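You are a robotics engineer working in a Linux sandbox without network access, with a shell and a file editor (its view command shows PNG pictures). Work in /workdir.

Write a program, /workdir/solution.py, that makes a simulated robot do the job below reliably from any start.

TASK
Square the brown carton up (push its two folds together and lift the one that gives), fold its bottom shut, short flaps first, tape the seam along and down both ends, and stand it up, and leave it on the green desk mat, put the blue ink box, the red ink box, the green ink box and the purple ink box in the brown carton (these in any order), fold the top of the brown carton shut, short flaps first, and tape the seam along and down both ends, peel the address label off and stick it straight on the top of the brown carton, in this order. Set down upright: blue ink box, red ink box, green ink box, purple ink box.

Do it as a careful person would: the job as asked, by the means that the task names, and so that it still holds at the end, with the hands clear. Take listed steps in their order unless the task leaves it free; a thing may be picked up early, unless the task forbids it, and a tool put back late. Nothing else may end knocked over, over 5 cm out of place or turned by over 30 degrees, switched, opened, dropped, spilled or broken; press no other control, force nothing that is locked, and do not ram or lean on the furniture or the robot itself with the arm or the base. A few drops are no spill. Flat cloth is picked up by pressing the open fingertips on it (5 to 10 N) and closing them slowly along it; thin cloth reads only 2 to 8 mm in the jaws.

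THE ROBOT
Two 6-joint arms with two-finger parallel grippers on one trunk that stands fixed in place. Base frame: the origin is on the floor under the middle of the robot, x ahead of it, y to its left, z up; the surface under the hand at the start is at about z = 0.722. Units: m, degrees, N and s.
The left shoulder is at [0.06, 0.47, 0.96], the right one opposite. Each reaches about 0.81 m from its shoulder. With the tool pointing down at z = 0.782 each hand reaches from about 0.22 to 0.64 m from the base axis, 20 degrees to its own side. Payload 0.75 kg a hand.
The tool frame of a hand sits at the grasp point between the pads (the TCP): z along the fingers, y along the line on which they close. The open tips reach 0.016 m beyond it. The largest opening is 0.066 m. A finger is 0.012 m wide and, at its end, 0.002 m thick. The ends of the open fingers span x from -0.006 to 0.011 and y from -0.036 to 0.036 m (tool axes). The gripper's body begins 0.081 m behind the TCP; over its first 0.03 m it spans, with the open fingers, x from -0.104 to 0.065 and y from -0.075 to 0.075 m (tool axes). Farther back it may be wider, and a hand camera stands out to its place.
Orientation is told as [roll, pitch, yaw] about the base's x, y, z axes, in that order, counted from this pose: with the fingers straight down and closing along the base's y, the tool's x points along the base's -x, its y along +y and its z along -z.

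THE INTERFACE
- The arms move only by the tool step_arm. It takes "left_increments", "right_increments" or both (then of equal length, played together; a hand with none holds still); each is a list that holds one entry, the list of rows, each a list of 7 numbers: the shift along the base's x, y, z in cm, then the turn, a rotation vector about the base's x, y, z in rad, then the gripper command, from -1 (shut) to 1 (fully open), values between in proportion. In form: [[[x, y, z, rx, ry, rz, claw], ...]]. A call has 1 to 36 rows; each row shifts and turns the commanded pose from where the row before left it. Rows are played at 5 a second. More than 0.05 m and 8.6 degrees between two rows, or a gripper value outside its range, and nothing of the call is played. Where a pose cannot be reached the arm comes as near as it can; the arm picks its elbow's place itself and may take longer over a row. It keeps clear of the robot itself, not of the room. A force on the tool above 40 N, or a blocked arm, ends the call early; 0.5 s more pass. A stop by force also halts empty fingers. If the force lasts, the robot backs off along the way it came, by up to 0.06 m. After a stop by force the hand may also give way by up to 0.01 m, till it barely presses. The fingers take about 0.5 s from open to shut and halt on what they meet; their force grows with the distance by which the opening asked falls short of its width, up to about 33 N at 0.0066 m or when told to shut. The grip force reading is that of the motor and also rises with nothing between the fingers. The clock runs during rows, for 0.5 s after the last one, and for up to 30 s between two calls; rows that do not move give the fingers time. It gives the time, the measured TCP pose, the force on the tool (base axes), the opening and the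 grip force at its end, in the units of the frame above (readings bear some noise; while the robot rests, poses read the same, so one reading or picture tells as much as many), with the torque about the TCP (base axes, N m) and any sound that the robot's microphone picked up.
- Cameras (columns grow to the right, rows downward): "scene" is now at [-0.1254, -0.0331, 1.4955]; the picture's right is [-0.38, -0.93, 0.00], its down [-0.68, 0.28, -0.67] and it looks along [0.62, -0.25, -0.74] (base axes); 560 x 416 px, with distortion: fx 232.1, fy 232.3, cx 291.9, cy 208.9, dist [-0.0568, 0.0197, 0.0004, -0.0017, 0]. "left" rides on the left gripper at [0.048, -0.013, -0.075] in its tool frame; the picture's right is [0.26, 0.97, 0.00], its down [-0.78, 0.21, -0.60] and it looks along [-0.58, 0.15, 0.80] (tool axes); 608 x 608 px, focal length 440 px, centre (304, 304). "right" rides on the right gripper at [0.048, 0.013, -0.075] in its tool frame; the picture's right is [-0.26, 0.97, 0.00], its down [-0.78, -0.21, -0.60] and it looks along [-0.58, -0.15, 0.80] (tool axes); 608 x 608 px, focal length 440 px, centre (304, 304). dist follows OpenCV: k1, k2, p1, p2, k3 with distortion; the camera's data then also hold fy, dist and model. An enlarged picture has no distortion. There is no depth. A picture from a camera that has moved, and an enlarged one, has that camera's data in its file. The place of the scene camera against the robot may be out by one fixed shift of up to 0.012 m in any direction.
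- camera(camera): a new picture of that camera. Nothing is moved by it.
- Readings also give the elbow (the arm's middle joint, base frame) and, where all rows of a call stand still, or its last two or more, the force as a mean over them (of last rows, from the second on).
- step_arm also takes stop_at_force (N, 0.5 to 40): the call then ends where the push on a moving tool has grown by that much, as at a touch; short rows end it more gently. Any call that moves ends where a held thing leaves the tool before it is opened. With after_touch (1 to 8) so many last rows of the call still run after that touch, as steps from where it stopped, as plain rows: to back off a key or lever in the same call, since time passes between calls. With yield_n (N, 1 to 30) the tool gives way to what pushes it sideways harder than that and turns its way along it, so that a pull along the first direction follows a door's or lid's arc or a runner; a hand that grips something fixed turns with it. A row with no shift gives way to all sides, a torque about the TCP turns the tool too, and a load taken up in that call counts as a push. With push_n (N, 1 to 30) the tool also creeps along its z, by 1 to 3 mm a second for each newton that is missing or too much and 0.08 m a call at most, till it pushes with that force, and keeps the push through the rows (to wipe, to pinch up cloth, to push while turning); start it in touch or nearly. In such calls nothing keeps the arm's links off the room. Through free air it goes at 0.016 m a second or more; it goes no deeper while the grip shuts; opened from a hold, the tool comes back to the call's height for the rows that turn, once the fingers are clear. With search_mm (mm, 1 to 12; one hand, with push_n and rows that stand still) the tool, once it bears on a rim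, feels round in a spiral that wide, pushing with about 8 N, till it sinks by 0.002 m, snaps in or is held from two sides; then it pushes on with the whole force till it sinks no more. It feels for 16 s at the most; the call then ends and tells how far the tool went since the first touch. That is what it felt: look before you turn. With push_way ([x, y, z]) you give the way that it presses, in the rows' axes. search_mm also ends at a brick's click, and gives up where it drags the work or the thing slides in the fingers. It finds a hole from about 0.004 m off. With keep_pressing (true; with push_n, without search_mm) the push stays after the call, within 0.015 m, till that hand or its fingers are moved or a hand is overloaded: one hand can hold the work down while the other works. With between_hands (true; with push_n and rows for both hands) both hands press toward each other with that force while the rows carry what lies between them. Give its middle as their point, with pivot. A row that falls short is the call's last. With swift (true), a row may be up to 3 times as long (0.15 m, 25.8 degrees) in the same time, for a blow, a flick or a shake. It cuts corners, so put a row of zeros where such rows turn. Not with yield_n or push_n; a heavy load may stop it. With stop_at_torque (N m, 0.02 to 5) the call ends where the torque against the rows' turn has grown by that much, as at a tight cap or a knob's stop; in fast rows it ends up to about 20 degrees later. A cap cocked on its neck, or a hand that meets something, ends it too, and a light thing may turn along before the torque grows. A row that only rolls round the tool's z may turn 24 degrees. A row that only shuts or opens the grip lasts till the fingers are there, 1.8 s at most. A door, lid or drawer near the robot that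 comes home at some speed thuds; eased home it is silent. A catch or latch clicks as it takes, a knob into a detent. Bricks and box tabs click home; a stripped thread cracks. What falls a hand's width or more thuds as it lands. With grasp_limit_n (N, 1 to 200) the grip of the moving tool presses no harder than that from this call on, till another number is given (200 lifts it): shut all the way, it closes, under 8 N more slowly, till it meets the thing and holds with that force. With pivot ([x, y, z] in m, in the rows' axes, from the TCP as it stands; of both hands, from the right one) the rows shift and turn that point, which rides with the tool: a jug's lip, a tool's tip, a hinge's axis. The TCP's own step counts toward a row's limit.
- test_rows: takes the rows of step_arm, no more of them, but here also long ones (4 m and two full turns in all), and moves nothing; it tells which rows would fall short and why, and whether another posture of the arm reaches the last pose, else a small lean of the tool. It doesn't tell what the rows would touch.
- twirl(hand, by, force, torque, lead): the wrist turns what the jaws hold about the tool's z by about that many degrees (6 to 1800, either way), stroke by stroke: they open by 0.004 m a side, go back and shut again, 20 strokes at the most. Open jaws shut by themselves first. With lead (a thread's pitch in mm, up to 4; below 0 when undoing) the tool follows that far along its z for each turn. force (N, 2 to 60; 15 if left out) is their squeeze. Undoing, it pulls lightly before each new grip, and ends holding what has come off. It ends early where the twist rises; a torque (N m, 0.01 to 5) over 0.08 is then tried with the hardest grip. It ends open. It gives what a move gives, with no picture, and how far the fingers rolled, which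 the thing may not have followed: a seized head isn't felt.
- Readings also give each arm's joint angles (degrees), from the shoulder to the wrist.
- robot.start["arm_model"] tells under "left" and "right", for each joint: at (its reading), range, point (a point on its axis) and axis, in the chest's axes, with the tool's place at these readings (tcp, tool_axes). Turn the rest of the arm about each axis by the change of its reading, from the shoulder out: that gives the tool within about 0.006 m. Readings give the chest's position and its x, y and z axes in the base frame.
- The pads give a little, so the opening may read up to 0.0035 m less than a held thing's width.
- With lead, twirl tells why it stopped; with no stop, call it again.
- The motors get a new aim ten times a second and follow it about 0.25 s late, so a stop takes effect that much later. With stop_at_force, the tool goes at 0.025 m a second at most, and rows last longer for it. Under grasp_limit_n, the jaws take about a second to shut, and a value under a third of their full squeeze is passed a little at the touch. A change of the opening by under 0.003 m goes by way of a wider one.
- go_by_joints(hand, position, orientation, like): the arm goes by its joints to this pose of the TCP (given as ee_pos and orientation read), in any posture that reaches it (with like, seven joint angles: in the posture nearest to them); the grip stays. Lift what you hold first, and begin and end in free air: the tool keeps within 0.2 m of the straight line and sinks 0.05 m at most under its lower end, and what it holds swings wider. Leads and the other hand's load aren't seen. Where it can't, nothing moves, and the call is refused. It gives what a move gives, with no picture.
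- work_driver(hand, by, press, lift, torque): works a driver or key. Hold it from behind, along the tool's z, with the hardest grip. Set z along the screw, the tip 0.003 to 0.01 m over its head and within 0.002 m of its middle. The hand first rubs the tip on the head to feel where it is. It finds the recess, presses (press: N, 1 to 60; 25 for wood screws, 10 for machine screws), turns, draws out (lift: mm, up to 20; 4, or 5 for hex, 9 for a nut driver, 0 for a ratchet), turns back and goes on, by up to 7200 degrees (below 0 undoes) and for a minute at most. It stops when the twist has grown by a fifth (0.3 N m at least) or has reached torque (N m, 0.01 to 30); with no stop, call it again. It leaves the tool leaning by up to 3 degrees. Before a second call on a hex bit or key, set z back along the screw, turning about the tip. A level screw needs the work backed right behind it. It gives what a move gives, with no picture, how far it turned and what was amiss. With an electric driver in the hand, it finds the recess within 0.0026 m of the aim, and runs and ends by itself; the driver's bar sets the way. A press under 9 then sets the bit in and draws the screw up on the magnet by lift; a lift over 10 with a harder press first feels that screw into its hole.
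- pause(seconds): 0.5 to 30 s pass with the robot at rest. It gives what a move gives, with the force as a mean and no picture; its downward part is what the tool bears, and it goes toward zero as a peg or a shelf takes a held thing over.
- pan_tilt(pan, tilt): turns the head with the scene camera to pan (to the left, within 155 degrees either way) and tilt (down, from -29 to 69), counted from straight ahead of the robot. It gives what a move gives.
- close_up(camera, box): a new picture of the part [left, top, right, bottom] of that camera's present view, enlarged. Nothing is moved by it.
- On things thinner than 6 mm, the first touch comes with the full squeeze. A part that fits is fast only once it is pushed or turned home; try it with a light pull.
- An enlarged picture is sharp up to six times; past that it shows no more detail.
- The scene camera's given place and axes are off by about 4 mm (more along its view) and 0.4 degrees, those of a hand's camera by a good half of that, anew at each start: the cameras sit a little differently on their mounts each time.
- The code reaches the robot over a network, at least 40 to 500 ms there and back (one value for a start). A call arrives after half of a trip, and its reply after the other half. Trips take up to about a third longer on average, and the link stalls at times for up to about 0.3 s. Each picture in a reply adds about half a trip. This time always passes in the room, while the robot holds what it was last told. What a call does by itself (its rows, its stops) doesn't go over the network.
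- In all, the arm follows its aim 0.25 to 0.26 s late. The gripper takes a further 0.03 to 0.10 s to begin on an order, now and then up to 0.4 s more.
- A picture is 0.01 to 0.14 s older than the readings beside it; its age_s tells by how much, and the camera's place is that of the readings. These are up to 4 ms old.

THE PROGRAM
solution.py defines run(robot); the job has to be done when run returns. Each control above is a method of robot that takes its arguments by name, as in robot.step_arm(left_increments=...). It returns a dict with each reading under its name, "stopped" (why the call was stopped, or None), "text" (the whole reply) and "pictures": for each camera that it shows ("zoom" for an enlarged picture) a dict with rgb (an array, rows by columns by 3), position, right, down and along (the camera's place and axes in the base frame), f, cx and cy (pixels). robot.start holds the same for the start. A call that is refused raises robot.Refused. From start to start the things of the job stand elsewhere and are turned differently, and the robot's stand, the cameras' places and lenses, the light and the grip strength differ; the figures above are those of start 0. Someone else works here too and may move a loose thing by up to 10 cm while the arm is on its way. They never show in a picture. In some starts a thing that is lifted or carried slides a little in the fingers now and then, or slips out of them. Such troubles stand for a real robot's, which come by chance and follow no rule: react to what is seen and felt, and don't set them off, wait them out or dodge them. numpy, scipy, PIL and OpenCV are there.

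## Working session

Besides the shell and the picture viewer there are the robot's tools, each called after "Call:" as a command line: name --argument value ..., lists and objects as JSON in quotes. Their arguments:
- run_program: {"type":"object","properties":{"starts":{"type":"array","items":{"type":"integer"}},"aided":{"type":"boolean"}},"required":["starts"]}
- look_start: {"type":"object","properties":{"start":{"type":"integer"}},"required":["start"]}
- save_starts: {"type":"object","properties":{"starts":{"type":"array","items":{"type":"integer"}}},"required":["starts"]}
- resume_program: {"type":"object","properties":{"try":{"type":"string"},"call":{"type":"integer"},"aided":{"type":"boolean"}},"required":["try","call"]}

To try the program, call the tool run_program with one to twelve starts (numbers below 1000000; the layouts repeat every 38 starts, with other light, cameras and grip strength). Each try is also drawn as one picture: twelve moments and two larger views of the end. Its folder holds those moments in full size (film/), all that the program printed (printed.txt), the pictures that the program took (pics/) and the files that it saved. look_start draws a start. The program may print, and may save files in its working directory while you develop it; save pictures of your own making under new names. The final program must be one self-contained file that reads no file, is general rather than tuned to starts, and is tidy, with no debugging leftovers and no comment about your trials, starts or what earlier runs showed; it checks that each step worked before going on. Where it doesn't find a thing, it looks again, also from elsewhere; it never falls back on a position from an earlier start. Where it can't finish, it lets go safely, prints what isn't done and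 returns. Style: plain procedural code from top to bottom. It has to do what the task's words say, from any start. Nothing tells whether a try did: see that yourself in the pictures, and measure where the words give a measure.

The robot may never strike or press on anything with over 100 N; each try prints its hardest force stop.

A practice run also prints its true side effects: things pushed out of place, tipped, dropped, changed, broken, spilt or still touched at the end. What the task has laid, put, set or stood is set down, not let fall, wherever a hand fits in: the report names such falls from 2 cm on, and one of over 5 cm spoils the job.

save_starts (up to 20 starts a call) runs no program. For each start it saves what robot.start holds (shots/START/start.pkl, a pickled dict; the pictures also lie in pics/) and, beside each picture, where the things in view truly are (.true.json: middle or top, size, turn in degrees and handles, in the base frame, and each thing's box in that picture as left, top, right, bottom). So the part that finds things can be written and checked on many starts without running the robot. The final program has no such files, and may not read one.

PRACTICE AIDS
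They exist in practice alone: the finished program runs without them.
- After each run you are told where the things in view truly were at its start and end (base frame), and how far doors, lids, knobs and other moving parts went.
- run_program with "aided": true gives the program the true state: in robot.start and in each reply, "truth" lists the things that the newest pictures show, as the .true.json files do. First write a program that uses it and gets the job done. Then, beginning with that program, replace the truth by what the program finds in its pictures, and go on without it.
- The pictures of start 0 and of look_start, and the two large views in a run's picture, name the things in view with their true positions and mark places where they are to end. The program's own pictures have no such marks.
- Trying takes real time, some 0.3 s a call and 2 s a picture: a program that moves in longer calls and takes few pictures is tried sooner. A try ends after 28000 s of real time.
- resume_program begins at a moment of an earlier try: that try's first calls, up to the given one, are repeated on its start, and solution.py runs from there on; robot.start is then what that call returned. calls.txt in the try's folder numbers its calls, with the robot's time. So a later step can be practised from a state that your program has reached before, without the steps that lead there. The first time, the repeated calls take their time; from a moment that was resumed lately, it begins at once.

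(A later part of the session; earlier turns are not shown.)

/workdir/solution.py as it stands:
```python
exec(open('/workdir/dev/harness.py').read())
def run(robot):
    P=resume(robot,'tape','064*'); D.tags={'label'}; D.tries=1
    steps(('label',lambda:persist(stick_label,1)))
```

```bash
cd /workdir && cat runs/067_start52/printed.txt | cut -c1-220 | tail -60; cat src/80_label.py
```

```text
# ---------------------------------------------------------------- the label

LABEL_GRIP = 0.032  # The fingertips hold the label this far from its middle.


def peel_label():
    """Pinch the end of the label that juts out from its feeder, and draw it off."""
    def path_of(hand, lean, roll, swing):
        inward = W.label.R[:, 0]
        R, p = leaning(yaw_of(inward) + swing, lean, roll), W.label.p - LABEL_GRIP * inward + 0.003 * Z
        return [pose(p - 0.03 * inward + 0.06 * Z, R, 0.03), pose(p - 0.025 * inward, R), pose(p),
                pose(p - 0.025 * inward + 0.006 * Z, gap=0.0), pose(p - 0.035 * inward + 0.1 * Z)]

    choices = [(lean, roll, 0) for lean in (72, 66, 60) for roll in (90, -90)]
    _, near, there, *off = get_ready("peel the label", path_of, {"left": choices}, lambda: see_label(W.label.p), ["label"])["left"]
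    move("left", near)
    settle("left")
    move("left", there, speed=0.03)
    debug("label")
    move("left", pose(gap=0.015), pose(gap=0.005), pose(gap=0.0), rest=4)
    debug("label")
    move("left", *off, speed=0.03)
    debug("label")
    balls = np.array(grid((-0.015, 0.015), (0,), (0.01, 0.035, 0.06), 0.02))
    W.arm["left"].load = Record(name="label", mass=0.0, centre=np.zeros(3), balls=balls, contact=np.zeros(3))


def on_label(along, across, height):
    """The place that far from the middle of where the label belongs: toward the right end, sideways and up."""
    return on_seam(OUTSIDE[0] / 2 - along, height) + (0.02 + across) * W.carton.R[:, 1]


def label_over_carton(p, slope, share):
    """By how many degrees the label is askew, if the head sees that share of it before the carton's top; else None."""
    view, yaw = look(p, 0.12), yaw_of(seam_of(W.carton))
    paper = solid(view, (view.kind == WHITE) & (view.light > 0.55), p, 0.016)
    top = draw(view, [on_seam(OUTSIDE[0] / 2, 0) + rectangle(INSIDE - 0.008) @ W.carton.R.T], paper.shape) > 0
    match = shape_matcher(view, paper & top, of_kind(view, CARD, TAPE), 1.0)
    label, quality = fit_thing(match, label_faces, [Record(p=p, R=turn(Z, yaw) @ turn(Y, slope))], 0.006)
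    debug("label", f"{mm(label.p - p)} y{wrap(yaw_of(label.R[:, 0]) - yaw):.1f} q {quality.seen:.2f} {quality.wrong:.2f}")
    return wrap(yaw_of(label.R[:, 0]) - yaw) if quality.seen > share and quality.wrong < 0.1 else None


def lay_label():
    """Lay the label on the carton, free end first; the left hand still holds the other end."""
    def path_of(hand, lean):
        R, length = leaning(yaw_of(seam_of(W.carton)), lean, roll), LABEL[0] / 2 + LABEL_GRIP
        arc = [on_label(LABEL[0] / 2 - length * cos(slope), 0, length * sin(slope) + 0.004) for slope in (40, 27, 14, 0)]
        return [pose(p, R, 0.0) for p in (arc[0] + 0.025 * Z, *arc)]

    def askew(share):
        return label_over_carton(path[1].p + LABEL_GRIP * (cos(34) * seam_of(W.carton) - sin(34) * Z), 34, share)

    roll = 90 * np.sign(W.arm["left"].R[2, 1] * leaning(0, 90, 90)[2, 1])
    path = get_ready("lay the label", path_of, {"left": [(62,), (66,), (57,), (70,)]}, see_carton, CARTON)["left"]
    move("left", *path[:2], speed=0.05)
    settle("left")
    debug("label")
    if askew(0.1) is None:
        W.arm["left"].load = None
        raise Stuck("the address label is not in the fingers")
    off = askew(0.45) or 0.0
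    spin = turn(Z, -off * (abs(off) > 3))
    move("left", *(pose(aim.p, spin @ aim.R) for aim in path[1:]), speed=0.025, rest=1)
    debug("label")
    W.arm["left"].push = -0.5 * Z


def press_label(places):
    """Press on these places of the label with the right fingertips."""
    for place in places:
        move("right", pose(on_label(*place, 0.014)), speed=0.05)
        bear_on("right", pose(on_label(*place, 0.002)), -14 * Z)
        relax("right")
        move("right", pose(on_label(*place, 0.014)), speed=0.05)


def stick_label():
    def path_of(hand, swing, lean, roll):
        R = leaning(yaw_of(seam_of(W.carton)) + swing, lean, roll)
        return [pose(on_label(0.034, 0, height), R, 0.0) for height in (0.06, 0.012, 0.003)]

    if label_over_carton(on_label(0, 0, 0), 0, 0.4) is None:
        if not W.arm["left"].load:
            peel_label()
        lay_label()
    get_ready("press the label", path_of, {"right": list(product((130, 110, 90), (25, 35), (0, 180)))}, lambda: None, CARTON)
    settle("right")
    press_label([(0.034, 0), (0.017, 0)])
    move("right", pose(on_label(0, 0, 0.014)), speed=0.05)
    bear_on("right", pose(on_label(0, 0, 0.002)), -14 * Z)
    debug("label")
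    if W.arm["left"].load:  # The right hand holds the label down while the left fingers come off its glue.
        relax("left")
        W.arm["left"].load, p = None, W.arm["left"].p + 0.004 * Z
        move("left", pose(p, gap=0.01), rest=2)
        move("left", pose(p - 0.04 * seam_of(W.carton)), speed=0.02)
        debug("label")
        ease_off("left")
        park("left")
    relax("right")
    move("right", pose(on_label(0, 0, 0.014)), speed=0.05)
    press_label([(-0.017, 0), (-0.034, 0), *((along * way, 0.018 * way) for way in (1, -1) for along in (-0.034, 0, 0.034))])
    ease_off("right")
    park("right")
    debug("label")
    if label_over_carton(on_label(0, 0, 0), 0, 0.85) is None:
        raise Stuck("the address label does not lie on the carton")
```

View /workdir/runs/067_start52/film.png

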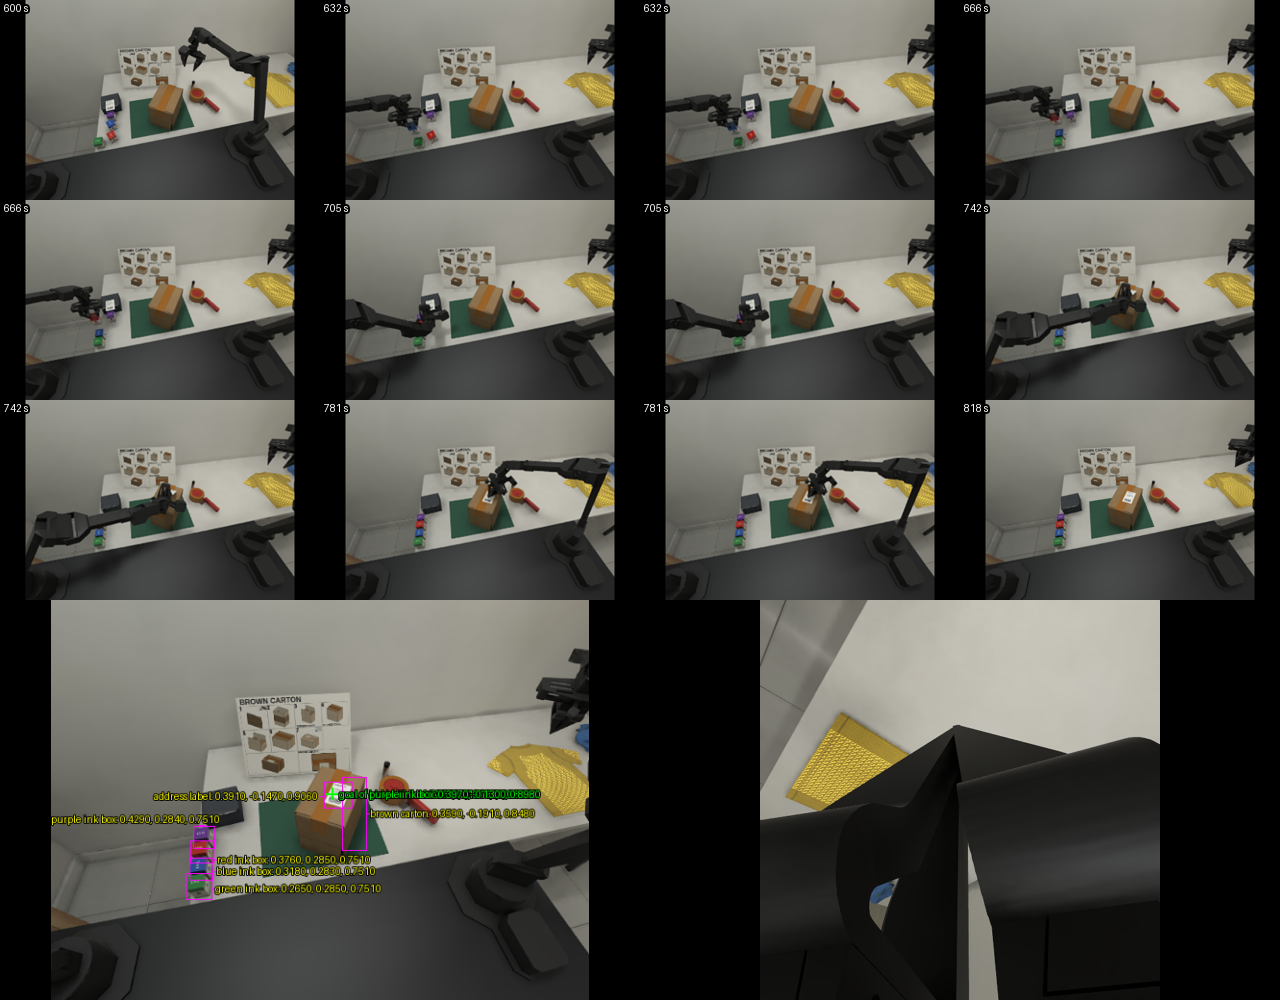

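```bash
cd /workdir && cat tools/lg.sh; sh tools/lg.sh 067 2>&1 | tail -40 | cut -c1-200; grep -n "def work_spot" -A28 src/45_find.py src/*.py | head -50
```

```text
#!/bin/bash
# lg.sh run_start [from-mark] [width]
f=$(ls -d /workdir/runs/$1* | tail -1)/log.txt
if [ -n "$2" ]; then sed -n "/== mark $2/,\$p" $f; else cat $f; fi | cut -c1-${3:-170}
306 choose path_to_ink l(0,0,0.066) r1.00 0s
308 blue ink box 373 224 751 err 3 3 0 y1 tilt0
314 choose set_ink_down l(322 285 751,0,0.085) r0.93 0s
324 blue ink box 322 284 751 err 3 1 0 y1 tilt0
324 choose path_to_ink l(1,0,0.066) r1.00 0s
326 red ink box 291 215 751 err 0 2 0 y-0 tilt0
334 choose set_ink_down l(377 285 751,0,0.085) r0.92 0s
341 red ink box 380 286 751 err 3 0 0 y1 tilt0
341 choose path_to_ink l(3,0,0.066) r0.96 0s
343 purple ink box 442 226 751 err 4 1 0 y0 tilt0
349 choose set_ink_down l(432 285 751,0,0.085) r0.78 0s
358 purple ink box 433 285 751 err 3 1 0 y1 tilt0
358 choose peel_label l(72,90,0) r1.00 0s
362 address label 501 223 795 err 1 0 0 y1 tilt0
366 label 500 224 795 y5.0 t0 z 794 796 l e -2 -1 -1 F -3 3 4 | r e -2 1 0 F 0 0 0 |
368 label 500 224 799 y5.0 t0 z 795 803 l e 0 -1 4 F -10 6 10 | r e -2 1 0 F 0 0 1 |
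370 label 463 219 883 y5.0 t24 z 867 900 l e 1 -1 0 F 3 -5 -6 | r e -2 1 0 F 0 0 0 |
370 choose lay_label l(62) r1.00 0s
372 carton 399 -132 -31 err 1 1 -1 y1.1 t0 skew 88/90 flaps 90 87 91 90 / 91 90 91 90 (- 1 0 -) q 46 3 1 x1
378 label 402 -156 940 y-32.0 t34 z 917 963 l e 0 0 2 F 3 -10 -4 | r e -2 1 0 F 0 0 0 |
379 label 3 0 0 y0.0 q 0.45 0.00
380 label 3 0 0 y0.1 q 0.45 0.00
382 label 392 -150 912 y-32.0 t1 z 905 919 l e 0 -1 6 F -1 1 5 | r e -2 1 0 F 0 2 0 |
382 choose stick_label r(130,25,180) r0.71 0s
386 bear 0 0 0
389 bear 0 0 0
392 bear 0 0 0
393 label 393 -150 912 y-32.0 t0 z 905 919 l e 2 0 6 F -1 5 6 | r e 1 -2 -2 F -2 -4 15 |
396 label 393 -148 907 y-32.0 t0 z 905 909 l e -1 0 2 F 4 -10 -4 | r e 1 -1 -2 F -2 -2 14 |
402 bear 0 0 0
405 bear 0 0 0
408 bear 0 0 0
411 bear 0 0 0
414 bear 0 0 0
417 bear 0 0 0
420 bear 0 0 0
423 bear 0 0 0
428 label 393 -147 906 y-32.0 t0 z 905 907 l e -4 -2 -3 F 2 0 1 | r e 0 1 -1 F 4 -3 2 |
429 label 3 3 0 y-0.2 q 1.00 0.00
== mark label call 430 t 817.5
src/45_find.py:74:def work_spot():
src/45_find.py-75-    """A place that both arms reach well: on the mat or, failing that, a short push along the seam from there."""
src/45_find.py-76-    on_mat = [p for p in W.mat + np.array(grid(np.arange(-0.03, 0.03, 0.002), np.arange(-0.1, 0.1, 0.004), (0,), 0))[:, :3]
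src/45_find.py-77-              if overhang(p, TAPING_YAW) < -0.009]
src/45_find.py-78-    spots = [(p - push * heading(TAPING_YAW), push) for p in on_mat for push in np.arange(0, 0.12, 0.005)]
src/45_find.py-79-
src/45_find.py-80-    def unhandy(p, push):
src/45_find.py-81-        beyond = max(dist(p[:2], SHOULDER["left"][:2]) - 0.722, dist(p[:2], SHOULDER["right"][:2]) - 0.542, 0)
src/45_find.py-82-        return 100 * beyond + 5 * push + dist(p[:2], (0.41, -0.12))
src/45_find.py-83-
src/45_find.py-84-    return min(spots, key=lambda spot: unhandy(*spot))[0]
src/45_find.py-85-
src/45_find.py-86-
src/45_find.py-87-def look_round():
src/45_find.py-88-    """See where all the things of the job are now."""
src/45_find.py-89-    flaps = range(4) if not is_lying(W.carton) and abs(wrap(yaw_of(W.carton.R[:, 0]) - TAPING_YAW, 180)) < 25 else ()
src/45_find.py-90-    try:
src/45_find.py-91-        see_carton(flaps)
src/45_find.py-92-    except Stuck:  # It may have fallen over.
src/45_find.py-93-        see_carton(range(4), [resting(W.carton, W.carton.p + way * np.cross(W.carton.R[:, 0], Z) / 800,
src/45_find.py-94-                                      W.carton.R @ turn(X, way)) for way in (-90, 90)])
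src/45_find.py-95-    see_gun(*((W.gun.p,) if W.gun else (W.mat, DESK_RADIUS)))
src/45_find.py-96-    for name in INKS:
src/45_find.py-97-        if name not in W.packed:
src/45_find.py-98-            see_ink(name, *((W.inks[name].p,) if name in W.inks else (at_height(W.mat, MAT_Z + INK[2] / 2), DESK_RADIUS)))
src/45_find.py-99-
src/45_find.py-100-
src/45_find.py-101-def survey():
src/45_find.py-102-    """Find all the things of the job, and choose where to work."""
--
src/45_find.py:74:def work_spot():
src/45_find.py-75-    """A place that both arms reach well: on the mat or, failing that, a short push along the seam from there."""
src/45_find.py-76-    on_mat = [p for p in W.mat + np.array(grid(np.arange(-0.03, 0.03, 0.002), np.arange(-0.1, 0.1, 0.004), (0,), 0))[:, :3]
src/45_find.py-77-              if overhang(p, TAPING_YAW) < -0.009]
src/45_find.py-78-    spots = [(p - push * heading(TAPING_YAW), push) for p in on_mat for push in np.arange(0, 0.12, 0.005)]
src/45_find.py-79-
src/45_find.py-80-    def unhandy(p, push):
src/45_find.py-81-        beyond = max(dist(p[:2], SHOULDER["left"][:2]) - 0.722, dist(p[:2], SHOULDER["right"][:2]) - 0.542, 0)
src/45_find.py-82-        return 100 * beyond + 5 * push + dist(p[:2], (0.41, -0.12))
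src/45_find.py-83-
src/45_find.py-84-    return min(spots, key=lambda spot: unhandy(*spot))[0]
src/45_find.py-85-
src/45_find.py-86-
src/45_find.py-87-def look_round():
src/45_find.py-88-    """See where all the things of the job are now."""
src/45_find.py-89-    flaps = range(4) if not is_lying(W.carton) and abs(wrap(yaw_of(W.carton.R[:, 0]) - TAPING_YAW, 180)) < 25 else ()
src/45_find.py-90-    try:
src/45_find.py-91-        see_carton(flaps)
src/45_find.py-92-    except Stuck:  # It may have fallen over.
src/45_find.py-93-        see_carton(range(4), [resting(W.carton, W.carton.p + way * np.cross(W.carton.R[:, 0], Z) / 800,
```

```bash
cd /workdir && cat src/65_flaps.py src/75_pack.py
```

```text
# ---------------------------------------------------------------- the flaps

def flap_angles(sides):
    return W.carton.flaps[upper_end(W.carton), list(sides)]


def side_of(hand, sides):
    """Which of two opposite sides is that hand's."""
    return sorted(sides, key=lambda side: hinge_of(W.carton, TOP, side)[0][1])[hand == "left"]


def bend_flaps(sides, goals, look_again):
    """With a fingertip, bend each hand's flap to its angle (outward if negative); gives the ways back."""
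    def on_flap(hand, angle, lean, swing, roll):
        hinge, out, up = hinge_of(W.carton, upper_end(W.carton), side[hand])
        along, depth = np.cross(out, up), 0.0275 if goals[hand] > 100 else 0.02 if way > 0 else 0.0145
        lean = min(lean, np.interp(angle, [0, 90, 135, 165], [50, 42, 20, 12]))
        touch = turn(along, way * max(way * angle, 24 - way * lean))  # At first the finger's slope meets the flap's edge.
        p = hinge + FLAP * turn(along, angle) @ up + touch @ ((CARD_THICKNESS / 2 + 0.0037 * way) * out - depth * up)
        return pose(p, frame(sin(swing) * along - cos(swing) * turn(along, -lean) @ up, y=roll * out), 0.0)

    def angles_of(hand):
        count = int(np.abs(list(goals.values()) - flap_angles(side.values())).mean() / 9) + 2
        return np.linspace(flap_angles([side[hand]])[0], goals[hand], count)

    def path_of(hand, *choice):
        angles = angles_of(hand)
        path = [on_flap(hand, angle, *choice) for angle in (angles[0] - 18 * way, *angles)]
        beside = path[0].p + 0.02 * (angles[0] * way < -20) * hinge_of(W.carton, TOP, side[hand])[1]
        return [pose(beside + 0.06 * Z, path[0].R, 0.0), pose(beside, path[0].R)] + path[1:]

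    side, way = {hand: side_of(hand, sides) for hand in goals}, np.sign(max(goals.values()))
    leans = (50, 35, 22, 12) if way > 0 else (0, -15, 15)
    choices = [(lean, swing, roll) for lean in leans for swing in (0, 20, -20, 35, -35, 48, -48) for roll in (1, -1)]
    paths = get_ready("bend the flaps", path_of, dict.fromkeys(goals, choices), look_again, ["walls", SHORT], [sides])
    move_both({hand: path[:1] for hand, path in paths.items()})
    settle(*paths)
    move_both({hand: path[1:3] for hand, path in paths.items()}, speed=0.06)
    for i in range(3, min(map(len, paths.values()))):
        for hand in paths:
            _, out, up = hinge_of(W.carton, upper_end(W.carton), side[hand])
            W.arm[hand].push = turn(np.cross(out, up), np.diff(angles_of(hand))[0]) @ W.arm[hand].push
        for _ in range(3):  # A fingertip that lags slides over the flap's edge once the crease gives.
            went = move_both({hand: path[i:i + 1] for hand, path in paths.items()}, speed=0.04)
            off = max(dist(where(hand)[0], path[i].p) for hand, path in paths.items())
            debug("flaps", False)
            if not went or off > 0.04:
                relax(*paths)
                move_both({hand: [away(hand, 0.08 * Z)] for hand in paths}, speed=0.06)
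                raise Stuck("the flaps do not give")
            for hand in paths:
                lean_in(hand, 14 if sides == LONG else 8)
            if off < 0.008 or sides == SHORT:
                break
    move_both({hand: [pose()] for hand in paths})
    debug("flaps")
    ways_back = {hand: [aim for aim, angle in zip(path[2:], angles_of(hand)) if angle / goals[hand] > 0.42][::-1]
                 for hand, path in paths.items()}
    W.carton.flaps[upper_end(W.carton), list(side.values())] = 0.58 * np.array(list(goals.values()))
    know_carton(W.carton)
    return ways_back


def release_flaps(sides, ways_back):
    """Give the creases time to set, then follow the flaps as they spring back."""
    wait(15)
    relax(*HANDS)
    move_both(ways_back, speed=0.05)
    outward = 0.02 * np.sign(flap_angles(sides)[0])
    move_both({hand: [away(hand, outward * hinge_of(W.carton, TOP, side_of(hand, sides))[1] + 0.08 * Z)] for hand in HANDS})
    if sides == SHORT:
        park("left")
    see_carton(sides)


def fold_flaps(sides, left, right, share):
    """Bend two opposite flaps to these angles, until both keep that share of them at least."""
    for _ in range(4):
        if (flap_angles(side_of(hand, sides) for hand in HANDS) / (left, right)).min() >= share:
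            return
        release_flaps(sides, bend_flaps(sides, {"left": left, "right": right}, see_carton))
    raise Stuck("the carton's flaps spring back")


def pin_short_flap():
    """Lay the left fingers on the left short flap and on its hinge, which holds both the flap and the carton down."""
    def path_of(hand, swing, lean, roll):
        seam = seam_of(W.carton)
        R, p = leaning(yaw_of(seam) - swing, lean, roll), on_seam(0.188, 0) + 0.018 * np.cross(Z, seam)
        return [pose(p + 0.06 * Z, R, 0.0), pose(p + 0.025 * Z), pose(p)]

    choices = [(swing, lean, roll) for roll in (0, 180) for lean in (62, 65) for swing in (20, 10, 28)]
    _, near, down = get_ready("hold the flap", path_of, {"left": choices}, see_carton, ["walls"], [SHORT])["left"]
    move("left", near)
    settle("left")
    move("left", down, speed=0.04)
    W.arm["left"].push = -28 * Z
    move("left", down, rest=2)
    debug("flaps")


def fold_flaps_in_turn():
    """Fold the long flaps one after the other: the ink boxes keep the left short flap from being bent until it stays."""
    pin_short_flap()
    ways_back = bend_flaps(LONG, {"right": 90}, lambda: None)
    W.arm["right"].push = -28 * Z
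    move("right", pose(), rest=1)
    ease_off("left")
    ways_back.update(bend_flaps(LONG, {"left": 90}, lambda: None))
    release_flaps(LONG, ways_back)
# ---------------------------------------------------------------- packing

def drag_carton(place, yaw):
    """Pinch a long flap of the open carton and draw it to that place, with its seam along yaw."""
    def path_of(hand, side, lean, roll):
        hinge, out, up = hinge_of(W.carton, TOP, side)
        seam = yaw_of(seam_of(W.carton))
        grip, R = hinge + (FLAP - 0.016) * up + CARD_THICKNESS / 2 * out, leaning(seam, lean, roll)
        stations = [(at_height(t * (place - W.carton.p), 0), turn(Z, t * (yaw - seam))) for t in np.linspace(0, 1, 5)]
        return [pose(grip + 0.05 * Z, R, 0.035)] + [pose(W.carton.p + by + spin @ (grip - W.carton.p), spin @ R) for by, spin in stations]

    for _ in range(4):
        if dist(W.carton.p[:2], place[:2]) < 0.01 and abs(yaw_of(seam_of(W.carton)) - yaw) < 4:
            return
        goal = resting(W.carton, place, turn(Z, yaw - yaw_of(seam_of(W.carton))) @ W.carton.R)
        make_room(footprint(goal), 0.03)
        choices = [(side, lean, roll) for lean in (0, -20, 20) for side in LONG for roll in (0, 180)]
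        _, down, *onward = get_ready("draw the carton round", path_of, {"right": choices}, see_carton, ignore=CARTON)["right"]
        move("right", down, speed=0.06)
        set_jaws("right", 0.0)
        move("right", *onward, speed=0.04, spin_speed=15, rest=1)
        debug("carry")
        set_jaws("right", 0.035)
        shift("right", 0.07 * Z)
        know_carton(goal)
        see_carton()
    raise Stuck("the carton does not follow")


def handiest_ink(names):
    names = sorted(names, key=lambda name: W.inks[name].p[1])
    return max(names, key=lambda name: (can_take_ink("right", name, (0,)) > 0.3, can_take_ink("left", name) > 0.3))


def spread_flaps():
    """Bend the top flaps outward, so that a hand fits between them; first move the ink boxes that they would cut off."""
    spread = Record(**{**vars(W.carton), "flaps": np.array([[90] * 4, [-55] * 4])})
    if W.spot[1] - W.mat[1] > 0.05:
        names = set(INKS)
        while names:
            name = handiest_ink(names)
            bring_ink(name, "right", (0,), panels(spread))
            names.remove(name)
    else:
        make_room(footprint(spread), 0.04)
    fold_flaps(SHORT, -85, -55, 0.4)
    fold_flaps(LONG, -105, -105, 0.47)


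def pack_ink(name):
    """Stand an ink box in the carton: two go between the short bottom flaps and two on the left one."""
    bring_ink(name, "right", (0,))
    take_ink("right", name, (0,))
    see_carton()
    seam, middle = seam_of(W.carton), at_height(middle_of(W.carton), MAT_Z + INK[2] / 2)
    places = [middle + along * seam + across * np.cross(Z, seam) + layers * CARD_THICKNESS * Z
              for along, layers in ((0.005, 1), (-0.046, 2)) for across in (0.02, -0.033)]
    place = next(p for p in places if all(dist(p, W.inks[packed].p) > 0.03 for packed in W.packed))
    set_ink_down("right", [(place, yaw_of(seam) + yaw, 0.17) for yaw in (90, -90, 83, -83, 97, -97)])
    W.packed.append(name)
    see_ink(name, place, hand="right")


def pack_inks():
    while len(W.packed) < len(INKS):
        pack_ink(handiest_ink(set(INKS) - set(W.packed)))


def slide_onto_mat():
    """Push the shut carton by its left end until it is wholly on the mat."""
    def path_of(hand, lean, roll):
        seam = seam_of(W.carton)
        length = min(np.arange(0, 0.1, 0.004), key=lambda by: max(overhang(W.carton.p + by * seam, yaw_of(seam)), -0.012))
        p = on_seam(OUTSIDE[0], -0.04)
        return [pose(p - 0.03 * seam + 0.04 * Z, leaning(yaw_of(seam), lean, roll), OPEN), pose(p - 0.02 * seam), pose(p + length * seam)]

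    for _ in range(3):
        if overhang(W.carton.p, yaw_of(seam_of(W.carton))) < -0.003:
            return
        choices = [(lean, roll) for roll in (0, 180) for lean in (49, 56, 42, 35)]
        path = get_ready("slide the carton", path_of, {"left": choices}, see_carton, ignore=CARTON)["left"]
        move("left", *path, speed=0.04)
        move("left", path[1], path[0])
        know_carton(placed(W.carton, [*(path[2].p - on_seam(OUTSIDE[0], 0))[:2], 0]))
        see_carton()
    raise Stuck("the carton juts out over the mat")
```

```bash
cd /workdir && cat tools/dry.py | head -120; cat tools/dryall.sh; cat tools/build.py; cat dev/harness.py
```

```text
"dry run of the whole plan on ideal arms without vision: dry.py layouts.. [-v]"
import sys,os,glob,pickle,json,io,time,traceback
sys.path.insert(0,'/workdir/dev'); os.makedirs('/tmp/dry',exist_ok=True); os.chdir('/tmp/dry')
import harness as H, numpy as np
from harness import *
V='-v' in sys.argv
class Fake:
    class Refused(Exception): pass
    t=0
    def __getattr__(s,name):
        def f(**kw):
            r=dict(W.reading); r['stopped']=None; r.pop('heard',None); D.n+=1
            s.t+=.3+kw.get('seconds',.5)+max([len(v[0])/5 for k,v in kw.items() if 'increments' in k]+[0])
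            for h in HANDS:
                q=W.arm[h].q
                if name=='go_by_joints' and kw['hand']==h: q=np.delete(kw['like'],2)*JOINT_SIGN[h]
                r[h+'_joint angles']=np.insert(q*JOINT_SIGN[h],2,0); r[h+'_finger_gap']=W.arm[h].gap
            r['clock']=round(s.t+time.process_time()-s.c0)
            return r
        return f
GUN={0:(-8,-328,6),1:(67,-322,27),2:(11,-295,9),4:(2,-303,12),6:(21,-310,14),8:(65,-326,8),11:(46,-313,4),12:(44,-322,12),14:(44,-318,23),19:(46,-309,20),21:(61,-315,16),25:(32,-310,16),26:(57,-334,8),29:(55,-329,18),34:(48,-299,19)}
def layout(s):
    T={}
    for f in glob.glob(f'/workdir/shots/{s}/pics/*.true.json'):
        t=json.load(open(f)); T.update({x['name']:x for x in (t if isinstance(t,list) else t['things'])})
    load('057_start8','survey'); W.robot=Fake(); W.robot.c0=time.process_time(); D.n=0
    m=np.array(T['green desk mat']['top']); d=m-W.mat; W.mat,W.mat_yaw=m,0; W.blocks['sheet'][0].centre+=d
    W.desk_front,W.desk_left=m[0]-.19,m[1]+.406
    if 'brown carton' not in T:
        i=T['brown carton inside']; T['brown carton']=dict(centre=np.array(i['top'])+.05*heading(i['yaw']+90),yaw=i['yaw'])
    th=lambda k,o=0:Record(p=np.array(T[k]['centre']),R=turn(Z,T[k]['yaw']+o))
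    def search(what,*a):
        if 'flat' in what: c=th('brown carton'); return resting(Record(skew=2.,flaps=np.zeros((2,4))),c.p,c.R@turn(X,-90))
        if 'gun' in what and W.gun: return W.gun
        if 'gun' in what: return th('red tape gun') if 'red tape gun' in T else (lambda g:Record(p=m+[g[0]/1000,g[1]/1000,.027],R=turn(Z,g[2])))(GUN.get(s,rng.uniform([-10,-334,3],[70,-295,27])))
        if 'label' in what: return th('address label',90) if 'address label' in T else Record(p=m+[.11,.3,.073],R=np.eye(3))
        n=what.split()[1]
        if n in W.inks: return W.inks[n]
        if n+' ink box' in T: return th(n+' ink box')
        return Record(p=max(free_places(.04),key=lambda p:min(dist(p,t['centre']) for k,t in T.items() if 'ink' in k)*(p[1]>m[1]+.25)),R=np.eye(3))
    H.search=search; H.find_desk_edges=lambda v:(W.desk_front,W.desk_left); W.blocks['unknown']=[]
    for n in INKS: del W.blocks[n]
    H.survey()
rng=np.random.default_rng(0); last=[None]; NP=[0]
def see_carton(flaps=(),others=(),**k):
    who=sys._getframe(1).f_code.co_name; c=W.carton
    if who=='push_flat_carton':
        if last[0] is None: last[0]=sys._getframe(1).f_locals['way'].choice; return
        point,way,length=last[0][:3]; last[0]=None; NP[0]+=1
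        centre=c.p+.07*c.R[:,0]; point=at_height(point-centre,0); spin=0
        for _ in range(round(length/.015)):
            lever=turn(Z,spin)@point; t=.015*np.cross(lever,way)[2]/(.13**2+lever@lever); centre,spin=centre+.015*way-t*np.cross(Z,lever),spin+np.degrees(t)
        R=turn(Z,spin+NOISE*rng.normal()*length*40)@c.R; c=resting(c,centre-.07*R[:,0]+NOISE*rng.normal(size=3)*length*.07,R); L('pushed',mm(c.p),round(yaw_of(R[:,0])))
    if others and c.skew==2:
        r=dist(right_fold(2)[:2],SHOULDER['right'][:2]); NP.append(round(r*1000))
        if r>.46: raise Stuck('soft r%.3f %s %d'%(r,mm(c.p),yaw_of(c.R[:,0])))
        c.skew=88.
    if who in('carry','release_flaps','drag_carton','square_up'):
        c=placed(c,NOISE*rng.normal(size=3)*[.004,.004,1.5])
        if flaps: c.flaps[upper_end(c),list(flaps)]+=NOISE*(rng.normal(size=len(flaps))*2+4*np.sign(flap_angles(flaps)))
    know_carton(c)
ARG=dict(a.split('=') for a in sys.argv if '=' in a); NOISE=float(ARG.get('noise',1)); SEED=int(ARG.get('seed',0)); SHOVE=float(ARG.get('shove',0))
H.see_carton=see_carton; H.holds_ink=H.holds_gun=H.shows_tape=lambda *a:True; H.look=H.hand_look=lambda *a:None; H.label_over_carton=lambda p,s,share:None if share==.4 else 0.; H.sight_roller=lambda:None
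H._wrap('choose',H._chosen); D.tries=1
for s in ([int(a) for a in sys.argv[1:] if a.isdigit()] or range(38)) if __name__=='__main__' else ():
    D.log=sys.stdout if V else io.StringIO(); rng=np.random.default_rng(s+100*SEED); layout(s); out=[]; NP[:]=[0]
    for _ in range(99*(SHOVE>0)):
        c=placed(W.carton,rng.uniform(-1,1,3)*[SHOVE,SHOVE,100*SHOVE])
        if gap_to_blocks(footprint(c),obstacles('desk',*CARTON))>.005 and c.p[0]>W.desk_front+.1: know_carton(c); break
    for name,f in H.part(None,ARG.get('upto','end')):
        try: t0=W.reading['clock'] if out else 0; f(); wait(.5); out.append(f"{name}{W.reading['clock']-t0}"); L('==',name)
        except Stuck as e:
            out=[f"FAIL {name} {e}",*[f'{t.name}:{t.lineno}' for t in traceback.extract_tb(e.__traceback__)[1:] if t.name not in('g','<lambda>')]]
            if not V: out+=['\n']+[l[:260] for l in D.log.getvalue().split('\n')[-3:] if 'why' in l]
            break
    print(s,W.reading['clock'],*((mm(W.spot[:2]),'ov',round(1000*overhang(W.spot,TAPING_YAW))) if 'spot' in ARG else ()),*(NP if 'upto' in ARG else ()),*(out if V or 'FAIL' in out[0] or len(sys.argv)==2 else ()),flush=True)
cd /workdir; (python3 tools/dry.py $(seq 0 2 37) $@ > /tmp/d0.txt 2>&1 & python3 tools/dry.py $(seq 1 2 37) $@ > /tmp/d1.txt 2>&1; wait); sort -n /tmp/d0.txt /tmp/d1.txt | grep -v 'FAIL\|why' | grep . | tr '\n' ';'; echo; grep -h -A1 FAIL /tmp/d0.txt /tmp/d1.txt | grep 'FAIL\|why' | cut -c1-200 | head -24; date
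import glob
def source(): return '\n\n'.join(open(f).read() for f in sorted(glob.glob('/workdir/src/*.py')))
if __name__=='__main__': open('/workdir/solution.py','w').write(source())
import sys,pickle,glob,time,os
os.environ.setdefault('OPENBLAS_NUM_THREADS','1')
for _f in sorted(glob.glob('/workdir/src/*.py')): exec(compile(open(_f).read(),_f,'exec'))
if 'run' in globals(): run_all=run
from PIL import Image
np.set_printoptions(legacy='1.25',precision=3,suppress=True,linewidth=200)
D=Record(n=0,k=0,truth={},log=sys.stdout,hist=[])
def L(*a,**k): print(*a,file=D.log,flush=True,**k)
def I(v): return ' '.join(str(int(round(x))) for x in np.ravel(v))
def mm(v): return I(np.array(v)*1000)
class Proxy:
    def __init__(s,r): s._r=r; s.start=r.start; s.Refused=r.Refused
    def __getattr__(s,name):
        def f(**kw):
            try: r=getattr(s._r,name)(**kw)
            except s.Refused as e: L('  !!',D.n,name,'REFUSED',str(e)[:250]); raise
            D.n+=1
            if 'truth' in r: D.now={t['name']:t for t in r['truth']}; D.truth={**D.truth,**D.now}
            if 'left_ee_pos' in r:
                ex=[l for l in r['text'].split('\n') if not l.startswith(('clock','left_','right_','chest','head','left joints','right joints','stops so'))]
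                if ex: L('  !!',D.n,name,' / '.join(ex)[:220])
            return r
        return f
def state():
    s={k:v for k,v in vars(W).items() if k!='robot'}; s['head']=slim(W.head)
    if 'backdrop' in s: s['backdrop']=Record(view=slim(W.backdrop.view),brown=W.backdrop.brown)
    return s
def mark(name):
    wait(0.5)
    pickle.dump((D.n,state()),open(f'mark_{name}.pkl','wb')); L('== mark',name,'call',D.n,'t',W.reading['clock'])
def load(run,name):
    if isinstance(name,int):
        ms=glob.glob(f'/workdir/runs/{run}*/mark_*.pkl')
        if ms: vars(W).update(pickle.load(open(ms[0],'rb'))[1])
        D.n,st=name,pickle.load(open(glob.glob(f'/workdir/runs/{run}*/s*_{name}_*.pkl')[0],'rb'))[2]
    else: D.n,st=pickle.load(open(glob.glob(f'/workdir/runs/{run}*/mark_{name}.pkl')[0],'rb'))
    vars(W).update(st)
    D.run,D.n0=run,D.n; W.heard=[]
    for a in W.arm.values():
        vars(a).setdefault('push',np.zeros(3))
        if a.load: vars(a.load).setdefault('contact',np.array([-.167,-.0315,.088]))
def begin(robot,run=None,name=None):
    D.log=open('log.txt','w'); P=Proxy(robot)
    if run: load(run,name)
    for f in sorted(glob.glob(f'/workdir/runs/{run}*/s*.pkl')):
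        if int(f.split('/')[-1].split('_')[1])<=D.n: D.truth.update(pickle.load(open(f,'rb'))[1])
    D.now={t['name']:t for t in robot.start.get('truth',[])}; D.truth.update(D.now)
    W.robot=P; return P
def slim(v): return Record(**{k:x for k,x in vars(v).items() if k in('rgb','p','R','f','centre','dist')})
def keep(view,tag=''):
    D.k+=1; nm=f"s{D.k:02d}_{D.n}_{tag}"; Image.fromarray(view.rgb).save(nm+'.png')
    pickle.dump((slim(view),D.truth,state(),D.now),open(nm+'.pkl','wb')); return view
def zoom(c,r=0.2,tag=''): return keep(_look(np.array(c),r),tag)
def cam(h): return keep(hand_look(h),h)
def st(*hands,tag=''):
    for h in hands or HANDS:
        p,R=where(h); a=W.arm[h]
        L(D.n,tag,h[0],'p',mm(p),'e',mm(p-a.p),'|',I(np.degrees(to_rotvec(R@a.R.T))),'F',I(force(h)),'g',round(jaw_gap(h)*1000,1),*(('P',I(a.push)) if a.push.any() else ()))
def tw(p):
    "truth point -> my frame"
    m=np.array([round((W.mat[0]-.02)/.05)*.05+.02,round((W.mat[1]-.01)/.05)*.05+.01,MAT_Z])
    return W.mat+turn(Z,W.mat_yaw)@(np.array(p)-m)
def tcarton():
    T=D.now; c=T.get('brown carton')
    L('   C',c and (mm(tw(c['centre'])),int(c['yaw']),c['tilt']),' '.join(''.join(w[0] for w in k.split()[2:])+str(round(t['now'],1 if 'wall' in k else None)) for k,t in sorted(T.items()) if 'now' in t and abs(t['now'])>0.5))
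def wall(): 
    T=D.now
    for k in ('left','right'):
        if f'brown carton {k} wall' in T: return T[f'brown carton {k} wall']['now']
    return 180-T['brown carton back wall']['now'] if 'brown carton back wall' in T else -1
def touch_z(h,top,bottom,step=0.001):
    "lower in small steps; return model z of contact"
    p=W.arm[h].p.copy(); p[2]=top; move(h,pose(p),speed=0.05,rest=1); f0=force(h)[2]
    while p[2]>bottom:
        p=p-step*Z; move(h,pose(p),rest=1)
        if force(h)[2]>f0+4: break
    st(h,tag='touch'); return where(h)[0][2]
def tipof(R,way): # offset of the centre when the finger on the other side is at 0
    y=R[:,1]*np.sign(R[:,1]@way); return 0.033*y
def flat():
    c=D.truth['brown carton']; a=c['yaw']; u=heading(a)
    O=tw(c['centre']); O[2]=0.722
    return a,u,heading(a+90),O-0.1*u,O+0.1*u,O+0.24*u
ROLLER_=np.array([0.139,-0.0505,0])
def tgun():
    g=D.now.get('red tape gun')
    if not g: return L('no gun')
    p,R=where('right'); c=(tw(g['centre'])-p)@R; hd=(tw(g['handles'][0])-p)@R
    d=c-hd; beta=np.degrees(np.arctan2(d[2],-d[0])); tw_=np.degrees(np.arcsin(d[1]/np.linalg.norm(d)))-10.8
    L('   G centre',mm(c),'beta',round(beta),'twist',round(tw_),[ (k,{a:b for a,b in t.items() if a not in('name','box')}) for k,t in D.truth.items() if 'tape' in k and 'gun' not in k])
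    return c,beta
def gtool(roller,tilt,t):
    c,beta=W.g; Rtg=np.array([(-cos(beta),0,sin(beta)),(0,1,0),(-sin(beta),0,-cos(beta))]).T
    Rg=turn(np.cross(Z,t),tilt)@np.column_stack([-Z,-t,np.cross(Z,t)])
    R=Rg@Rtg.T
    return pose(roller-Rg@ROLLER_-R@c,R)
def tbox(T=None,show=True):
    "true carton pose: columns u, e2 (to front wall), h (bottom->top)"
    T=T or D.now; th=90
    for k,f in (('left',lambda a:a),('right',lambda a:a),('back',lambda a:180-a)):
        if f'brown carton {k} wall' in T: th=f(T[f'brown carton {k} wall']['now'])
    d=cos(th)*X-sin(th)*Y; n=sin(th)*X+cos(th)*Y
    mid={'front':-.07*d+.002*Y,'back':.07*d-.002*Y,'right':.1*X+.002*n,'left':-.1*X-.002*n}
    a,b,fl=[],[],{}
    for k,m in mid.items():
        t=T.get('brown carton' if k=='front' else f'brown carton {k} wall')
        if t: a.append(m); b.append(tw(t['centre']))
        for e,s in (('bottom',-1),('top',1)):
            t=T.get(f'brown carton {k} {e} flap')
            if t: a.append(m+s*(.0555 if k in('front','back') else .0518)*Z); b.append(tw(t['pivot'])); fl[k[0]+e[0]]=t['now']
    if len(a)<3: return None
    a,b=np.array(a),np.array(b); R=Rotation.align_vectors(b-b.mean(0),a-a.mean(0))[0].as_matrix(); c=b.mean(0)-R@a.mean(0)
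    if show: L('   B',mm(c),'yaw',round(yaw_of(R[:,0]),1),'up',np.round(np.degrees(np.arcsin(R[2]))).astype(int),'skew',round(th,1),' '.join(k+str(round(v)) for k,v in sorted(fl.items(),key=lambda kv:kv[0][::-1]) if abs(v)>0.5),*[(k,{a:b for a,b in t.items() if a not in('name','box')}) for k,t in T.items() if 'tape' in k and 'gun' not in k])
    return Record(c=c,R=R,skew=th,flaps=fl)
def clamp_R(way,out,lean):
    "fingers press along way; wrist offset toward out"
    z=sin(lean)*way-cos(lean)*out
    return frame(z,x=-out)
def gun_in_hand():
    g=D.now.get('red tape gun')
    if not g: return None
    p,R=where('right'); c=(tw(g['centre'])-p)@R; d=c-(tw(g['handles'][0])-p)@R
    beta=np.degrees(np.arctan2(d[2],d[0])); tw_=np.degrees(np.arcsin(-d[1]/np.linalg.norm(d)))-10.8
    Rtg=leaning(0,beta,180).T@turn(Z,tw_)
    return p+R@c,R@Rtg,f"grip {mm(-c@Rtg)} b{beta:.0f} tw{tw_:.0f} gap {1000*jaw_gap('right'):.1f}/{W.reading['right_grip_force']:.0f}N"
def troller(E,t):
    "true roller place (along, across, up) from edge E, and tilt"
    g=gun_in_hand()
    if not g: return L('   no gun')
    c,Rg,s=g; r=c+Rg@ROLLER_-E; w=np.cross(Z,t)
    L('   roller',mm([r@t,r@w,r[2]]),'tilt',round(np.degrees(np.arctan2(-Rg[:,0]@t,-Rg[2,0]))),s)
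def true_carton(T=None):
    b=tbox(T,False)
    if b is None: return None
    fl=np.array([[b.flaps.get(k+e,np.nan) for k in 'rflb'] for e in 'bt'])
    slant=.14*heading(-b.skew)
    return Record(p=b.c-b.R@(slant/2+.07*Y),R=b.R,skew=b.skew,flaps=fl)
def carton_error(c,T=None):
    t=true_carton(T)
    if t is None: return 'no truth'
    e=upper_end(c); same=c.R[:,0]@t.R[:,0]>0; tf=t.flaps if same else np.roll(t.flaps,2,1)
    F=lambda a:' '.join('-' if np.isnan(x) else str(round(x)) for x in a)
    return f"err {mm(c.p-t.p)} y{wrap(yaw_of(c.R[:,0])-yaw_of(t.R[:,0]),180):.1f} t{np.degrees(np.arccos(min(1,c.R[:,2]@t.R[:,2]))):.0f} skew {c.skew:.0f}/{t.skew:.0f} flaps {F(c.flaps[e])} / {F(tf[e])} ({F(tf[1-e])})"
def posture_for(hand, *path):
    """The joint angles at the first way point from which the whole path goes best, or None."""
    best, best_score = None, -np.inf
    for q in postures(hand, path[0].p, path[0].R):
        start = {hand: Record(p=path[0].p, R=path[0].R, gap=0.0, q=q)}
        steps = straight_steps({hand: path}, 0.1, 30.0, start)
        if steps is None:
            continue
        angles = np.array([step[0] for step in steps[hand]])
        if np.abs(angles[:, 4]).min() < 10:
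            continue
        wrist_room = min((angles - JOINT_LOW)[:, 3:].min(), (JOINT_HIGH - angles)[:, 3:].min())
        score = 20 * min(wrist_room, 12) - abs(q[3])
        if score > best_score:
            best, best_score = q, score
    return best


def approach(hand, *path, speed=0.18):
    """Travel to the first way point, in a posture from which the others can be reached."""
    q = posture_for(hand, *path)
    if q is None:
        raise Stuck("a place is out of the %s arm's reach" % hand)
    return travel(hand, q, path[0].gap, speed)


def debug(tag,pic=True):
    if tag=='mark': return None if pic in D.marked or not D.marking else (D.marked.add(pic),mark(pic))
    if tag=='trouble':
        import traceback
        L('TROUBLE',D.n,repr(pic),[f'{t.name}:{t.lineno}' for t in traceback.extract_tb(pic.__traceback__) if t.name not in('g','steps','<lambda>','persist')])
        if D.marking: keep(_look(W.mat,.4),'trouble')
        return
    if not isinstance(pic,bool): return L(D.n,tag,pic)
    if tag in D.tags:
        if tag=='label':
            keep(_look(W.arm['left'].p if W.arm['left'].p[1]<.3 else W.carton.p+.06*Z,0.13),tag); t=D.now.get('address label')
            return L(D.n,'label',t and f"{mm(tw(t['centre']))} y{t['yaw']+90} t{t['tilt']} z {mm(t['foot_top_z'])}",*[f"{h[0]} e {mm(where(h)[0]-W.arm[h].p)} F {I(force(h))} |" for h in HANDS])
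        if tag=='gun': keep(_look(W.arm['right'].p,0.22),tag); return L(D.n,'gun',(gun_in_hand() or '  -')[2])
        if pic: keep(_look(W.carton.p+.05*Z*(tag=='tape'),0.22),tag)
        if tag=='tape' and pic and W.arm['right'].load: troller(on_seam(0,0),-seam_of(W.carton))
        b=true_carton(); F=lambda a:' '.join('-' if np.isnan(x) else str(round(x)) for x in a)
        L(D.n,tag,*[f"{h[0]} e {mm(where(h)[0]-W.arm[h].p)} F {I(force(h))} |" for h in HANDS],b and f"{mm(b.p)} y{yaw_of(b.R[:,0]):.0f} up {I(np.degrees(np.arcsin(np.clip(b.R[2],-1,1))))} s{b.skew:.1f} {F(b.flaps[upper_end(b)]) if not is_lying(b) else ''}")
D.tags=set(); _look=look; D.marked=set(); D.marking=False; D.tries=5
def _wrap(name,after):
    f=globals()[name]
    def g(*a,**k):
        t0=time.process_time(); r=f(*a,**k); D.dt=time.process_time()-t0; after(r,*a,**k); return r
    globals()[name]=g
def _err(th,name,per=360,off=0):
    t=D.now.get(name); return f"{name} {mm(th.p)} "+('' if not t else f"err {mm(th.p-tw(t['centre']))} y{wrap(yaw_of(th.R[:,0])-t['yaw']-off,per):.0f} tilt{t['tilt']}")
def _fmt(c): return ','.join(mm(x) if isinstance(x,np.ndarray) else '%.3g'%x for x in c)
def _chosen(r,path_of,choices,*a,**k):
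    if sys._getframe(2).f_code.co_name not in('can_take_ink',): L(D.n,'choose',path_of.__qualname__.split('.')[0],r and ' '.join(f"{h[0]}({_fmt(w.choice)}) r{w.room:.2f}" for h,w in r.items()),'%.0fs'%D.dt)
    if sys._getframe(2).f_code.co_name=='get_ready' and (r is None or min(w.room for w in r.values())<.3): why(path_of,choices,*a,**k)
def _fitted(r,*a,**k): D.q=r[1]; D.fits=getattr(D,'fits',0)+1
def _seen(r,*a,**k): L(D.n,'carton',mm(W.carton.p[:2]),round(yaw_of(W.carton.R[:,0])),carton_error(W.carton),'q',I([100*D.q.seen,100*D.q.wrong,100*D.q.missed]),'x%d'%D.fits); D.fits=0
def trace():
    _wrap('look',lambda r,*a:keep(r)); _wrap('hand_look',lambda r,h:keep(r,h)); _wrap('choose',_chosen); _wrap('fit_carton',_fitted); _wrap('see_carton',_seen)
    _wrap('see_ink',lambda r,n,*a,**k:L(D.n,_err(W.inks[n],n+' ink box',90)))
    _wrap('see_gun',lambda r,*a,**k:L(D.n,_err(W.gun,'red tape gun'))); _wrap('see_label',lambda r,*a:L(D.n,_err(W.label,'address label',360,90)))
    _wrap('bear_on',lambda r,*a:L(D.n,'bear',mm(r))); _wrap('feel_ground',lambda r,*a:L(D.n,'ground',{k[0]:round(v*1000,1) for k,v in r.items()}))
def steps(*todo):
    import traceback
    trace(); D.marking=True
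    for name,f in todo:
        try: f(); mark(name)
        except Exception as e: L('FAIL',repr(e),[f'{t.name}:{t.lineno}' for t in traceback.extract_tb(e.__traceback__) if t.name not in('g','steps','<lambda>')]); keep(_look(W.mat,.4),'fail'); return
def resume(robot,name,runs='*'):
    "find the mark whose readings match the robot's"
    best=[]
    for f in sorted(glob.glob(f'/workdir/runs/{runs}/mark_{name}.pkl')):
        r=pickle.load(open(f,'rb'))[1]['reading']
        if 'clock' in robot.start: best.append((round(abs(r['clock']-robot.start['clock'])/20+sum(np.abs(np.subtract(r[h+'_joint angles'],robot.start[h+'_joint angles'])).sum() for h in HANDS),2),-len(best),f.split('/')[-2]))
    P=begin(robot,min(best)[2],name); L('resumed',min(best)); return P
def why(path_of,choices,touching=(),ignore=(),*a,n=14,**k):
    "what limits each choice"
    for hand in choices:
        out=[]
        for choice in choices[hand][:n]:
            path=path_of(hand,*choice); best=(-9,'reach')
            for q in postures(hand,path[0].p,path[0].R):
                s=straight_steps({hand:path},.15,50.,{hand:Record(q=q,**vars(path[0]))})
                if not s: best=max(best,(-8,'limit' if all(postures(hand,p.p,p.R if p.R is not None else path[0].R) for p in path) else 'reach')); continue
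                s=s[hand]; A=np.array([x for x,_ in s]); j=np.minimum(A-JOINT_LOW,JOINT_HIGH-A).min(0)
                c=[(j.min()/8,'J%d'%(j.argmin()+1)),((A[:,2].min()-22)/12,'elbow'),((np.abs(A[:,4]).min()-8)/10,'wrist')]
                for nm,bl in W.blocks.items():
                    if nm not in ignore and nm not in W.inks: c.append((min(min(gap_to_blocks(arm_balls(hand,x,load=False),bl)/.012,9 if nm in touching else gap_to_blocks(arm_balls(hand,x,g),bl)/.008) for x,g in s),nm))
                m=W.arm[other(hand)]
                if is_busy(other(hand)) and 'arm' not in ignore: c.append((min(gap_between(arm_balls(hand,x,g),arm_balls(other(hand),m.q,m.gap)) for x,g in s)/.015,'mate'))
                best=max(best,min(c))
            out.append(f"({_fmt(choice)}){best[1]}"+('%.1f'%best[0] if best[0]>-8 else ''))
        L('   why',hand[0],*out)
def plan():
    return [(n,lambda f=f:persist(f,D.tries)) for n,(_,f) in zip('square long tape stand spread pack long2 tape2 label slide'.split(),STEPS)]+[('end',lambda:park(*HANDS))]
def part(after=None,upto='end'):
    p=plan(); n=[x[0] for x in p]
    return p[(n.index(after)+1 if after in n else 0):n.index(upto)+1]
```

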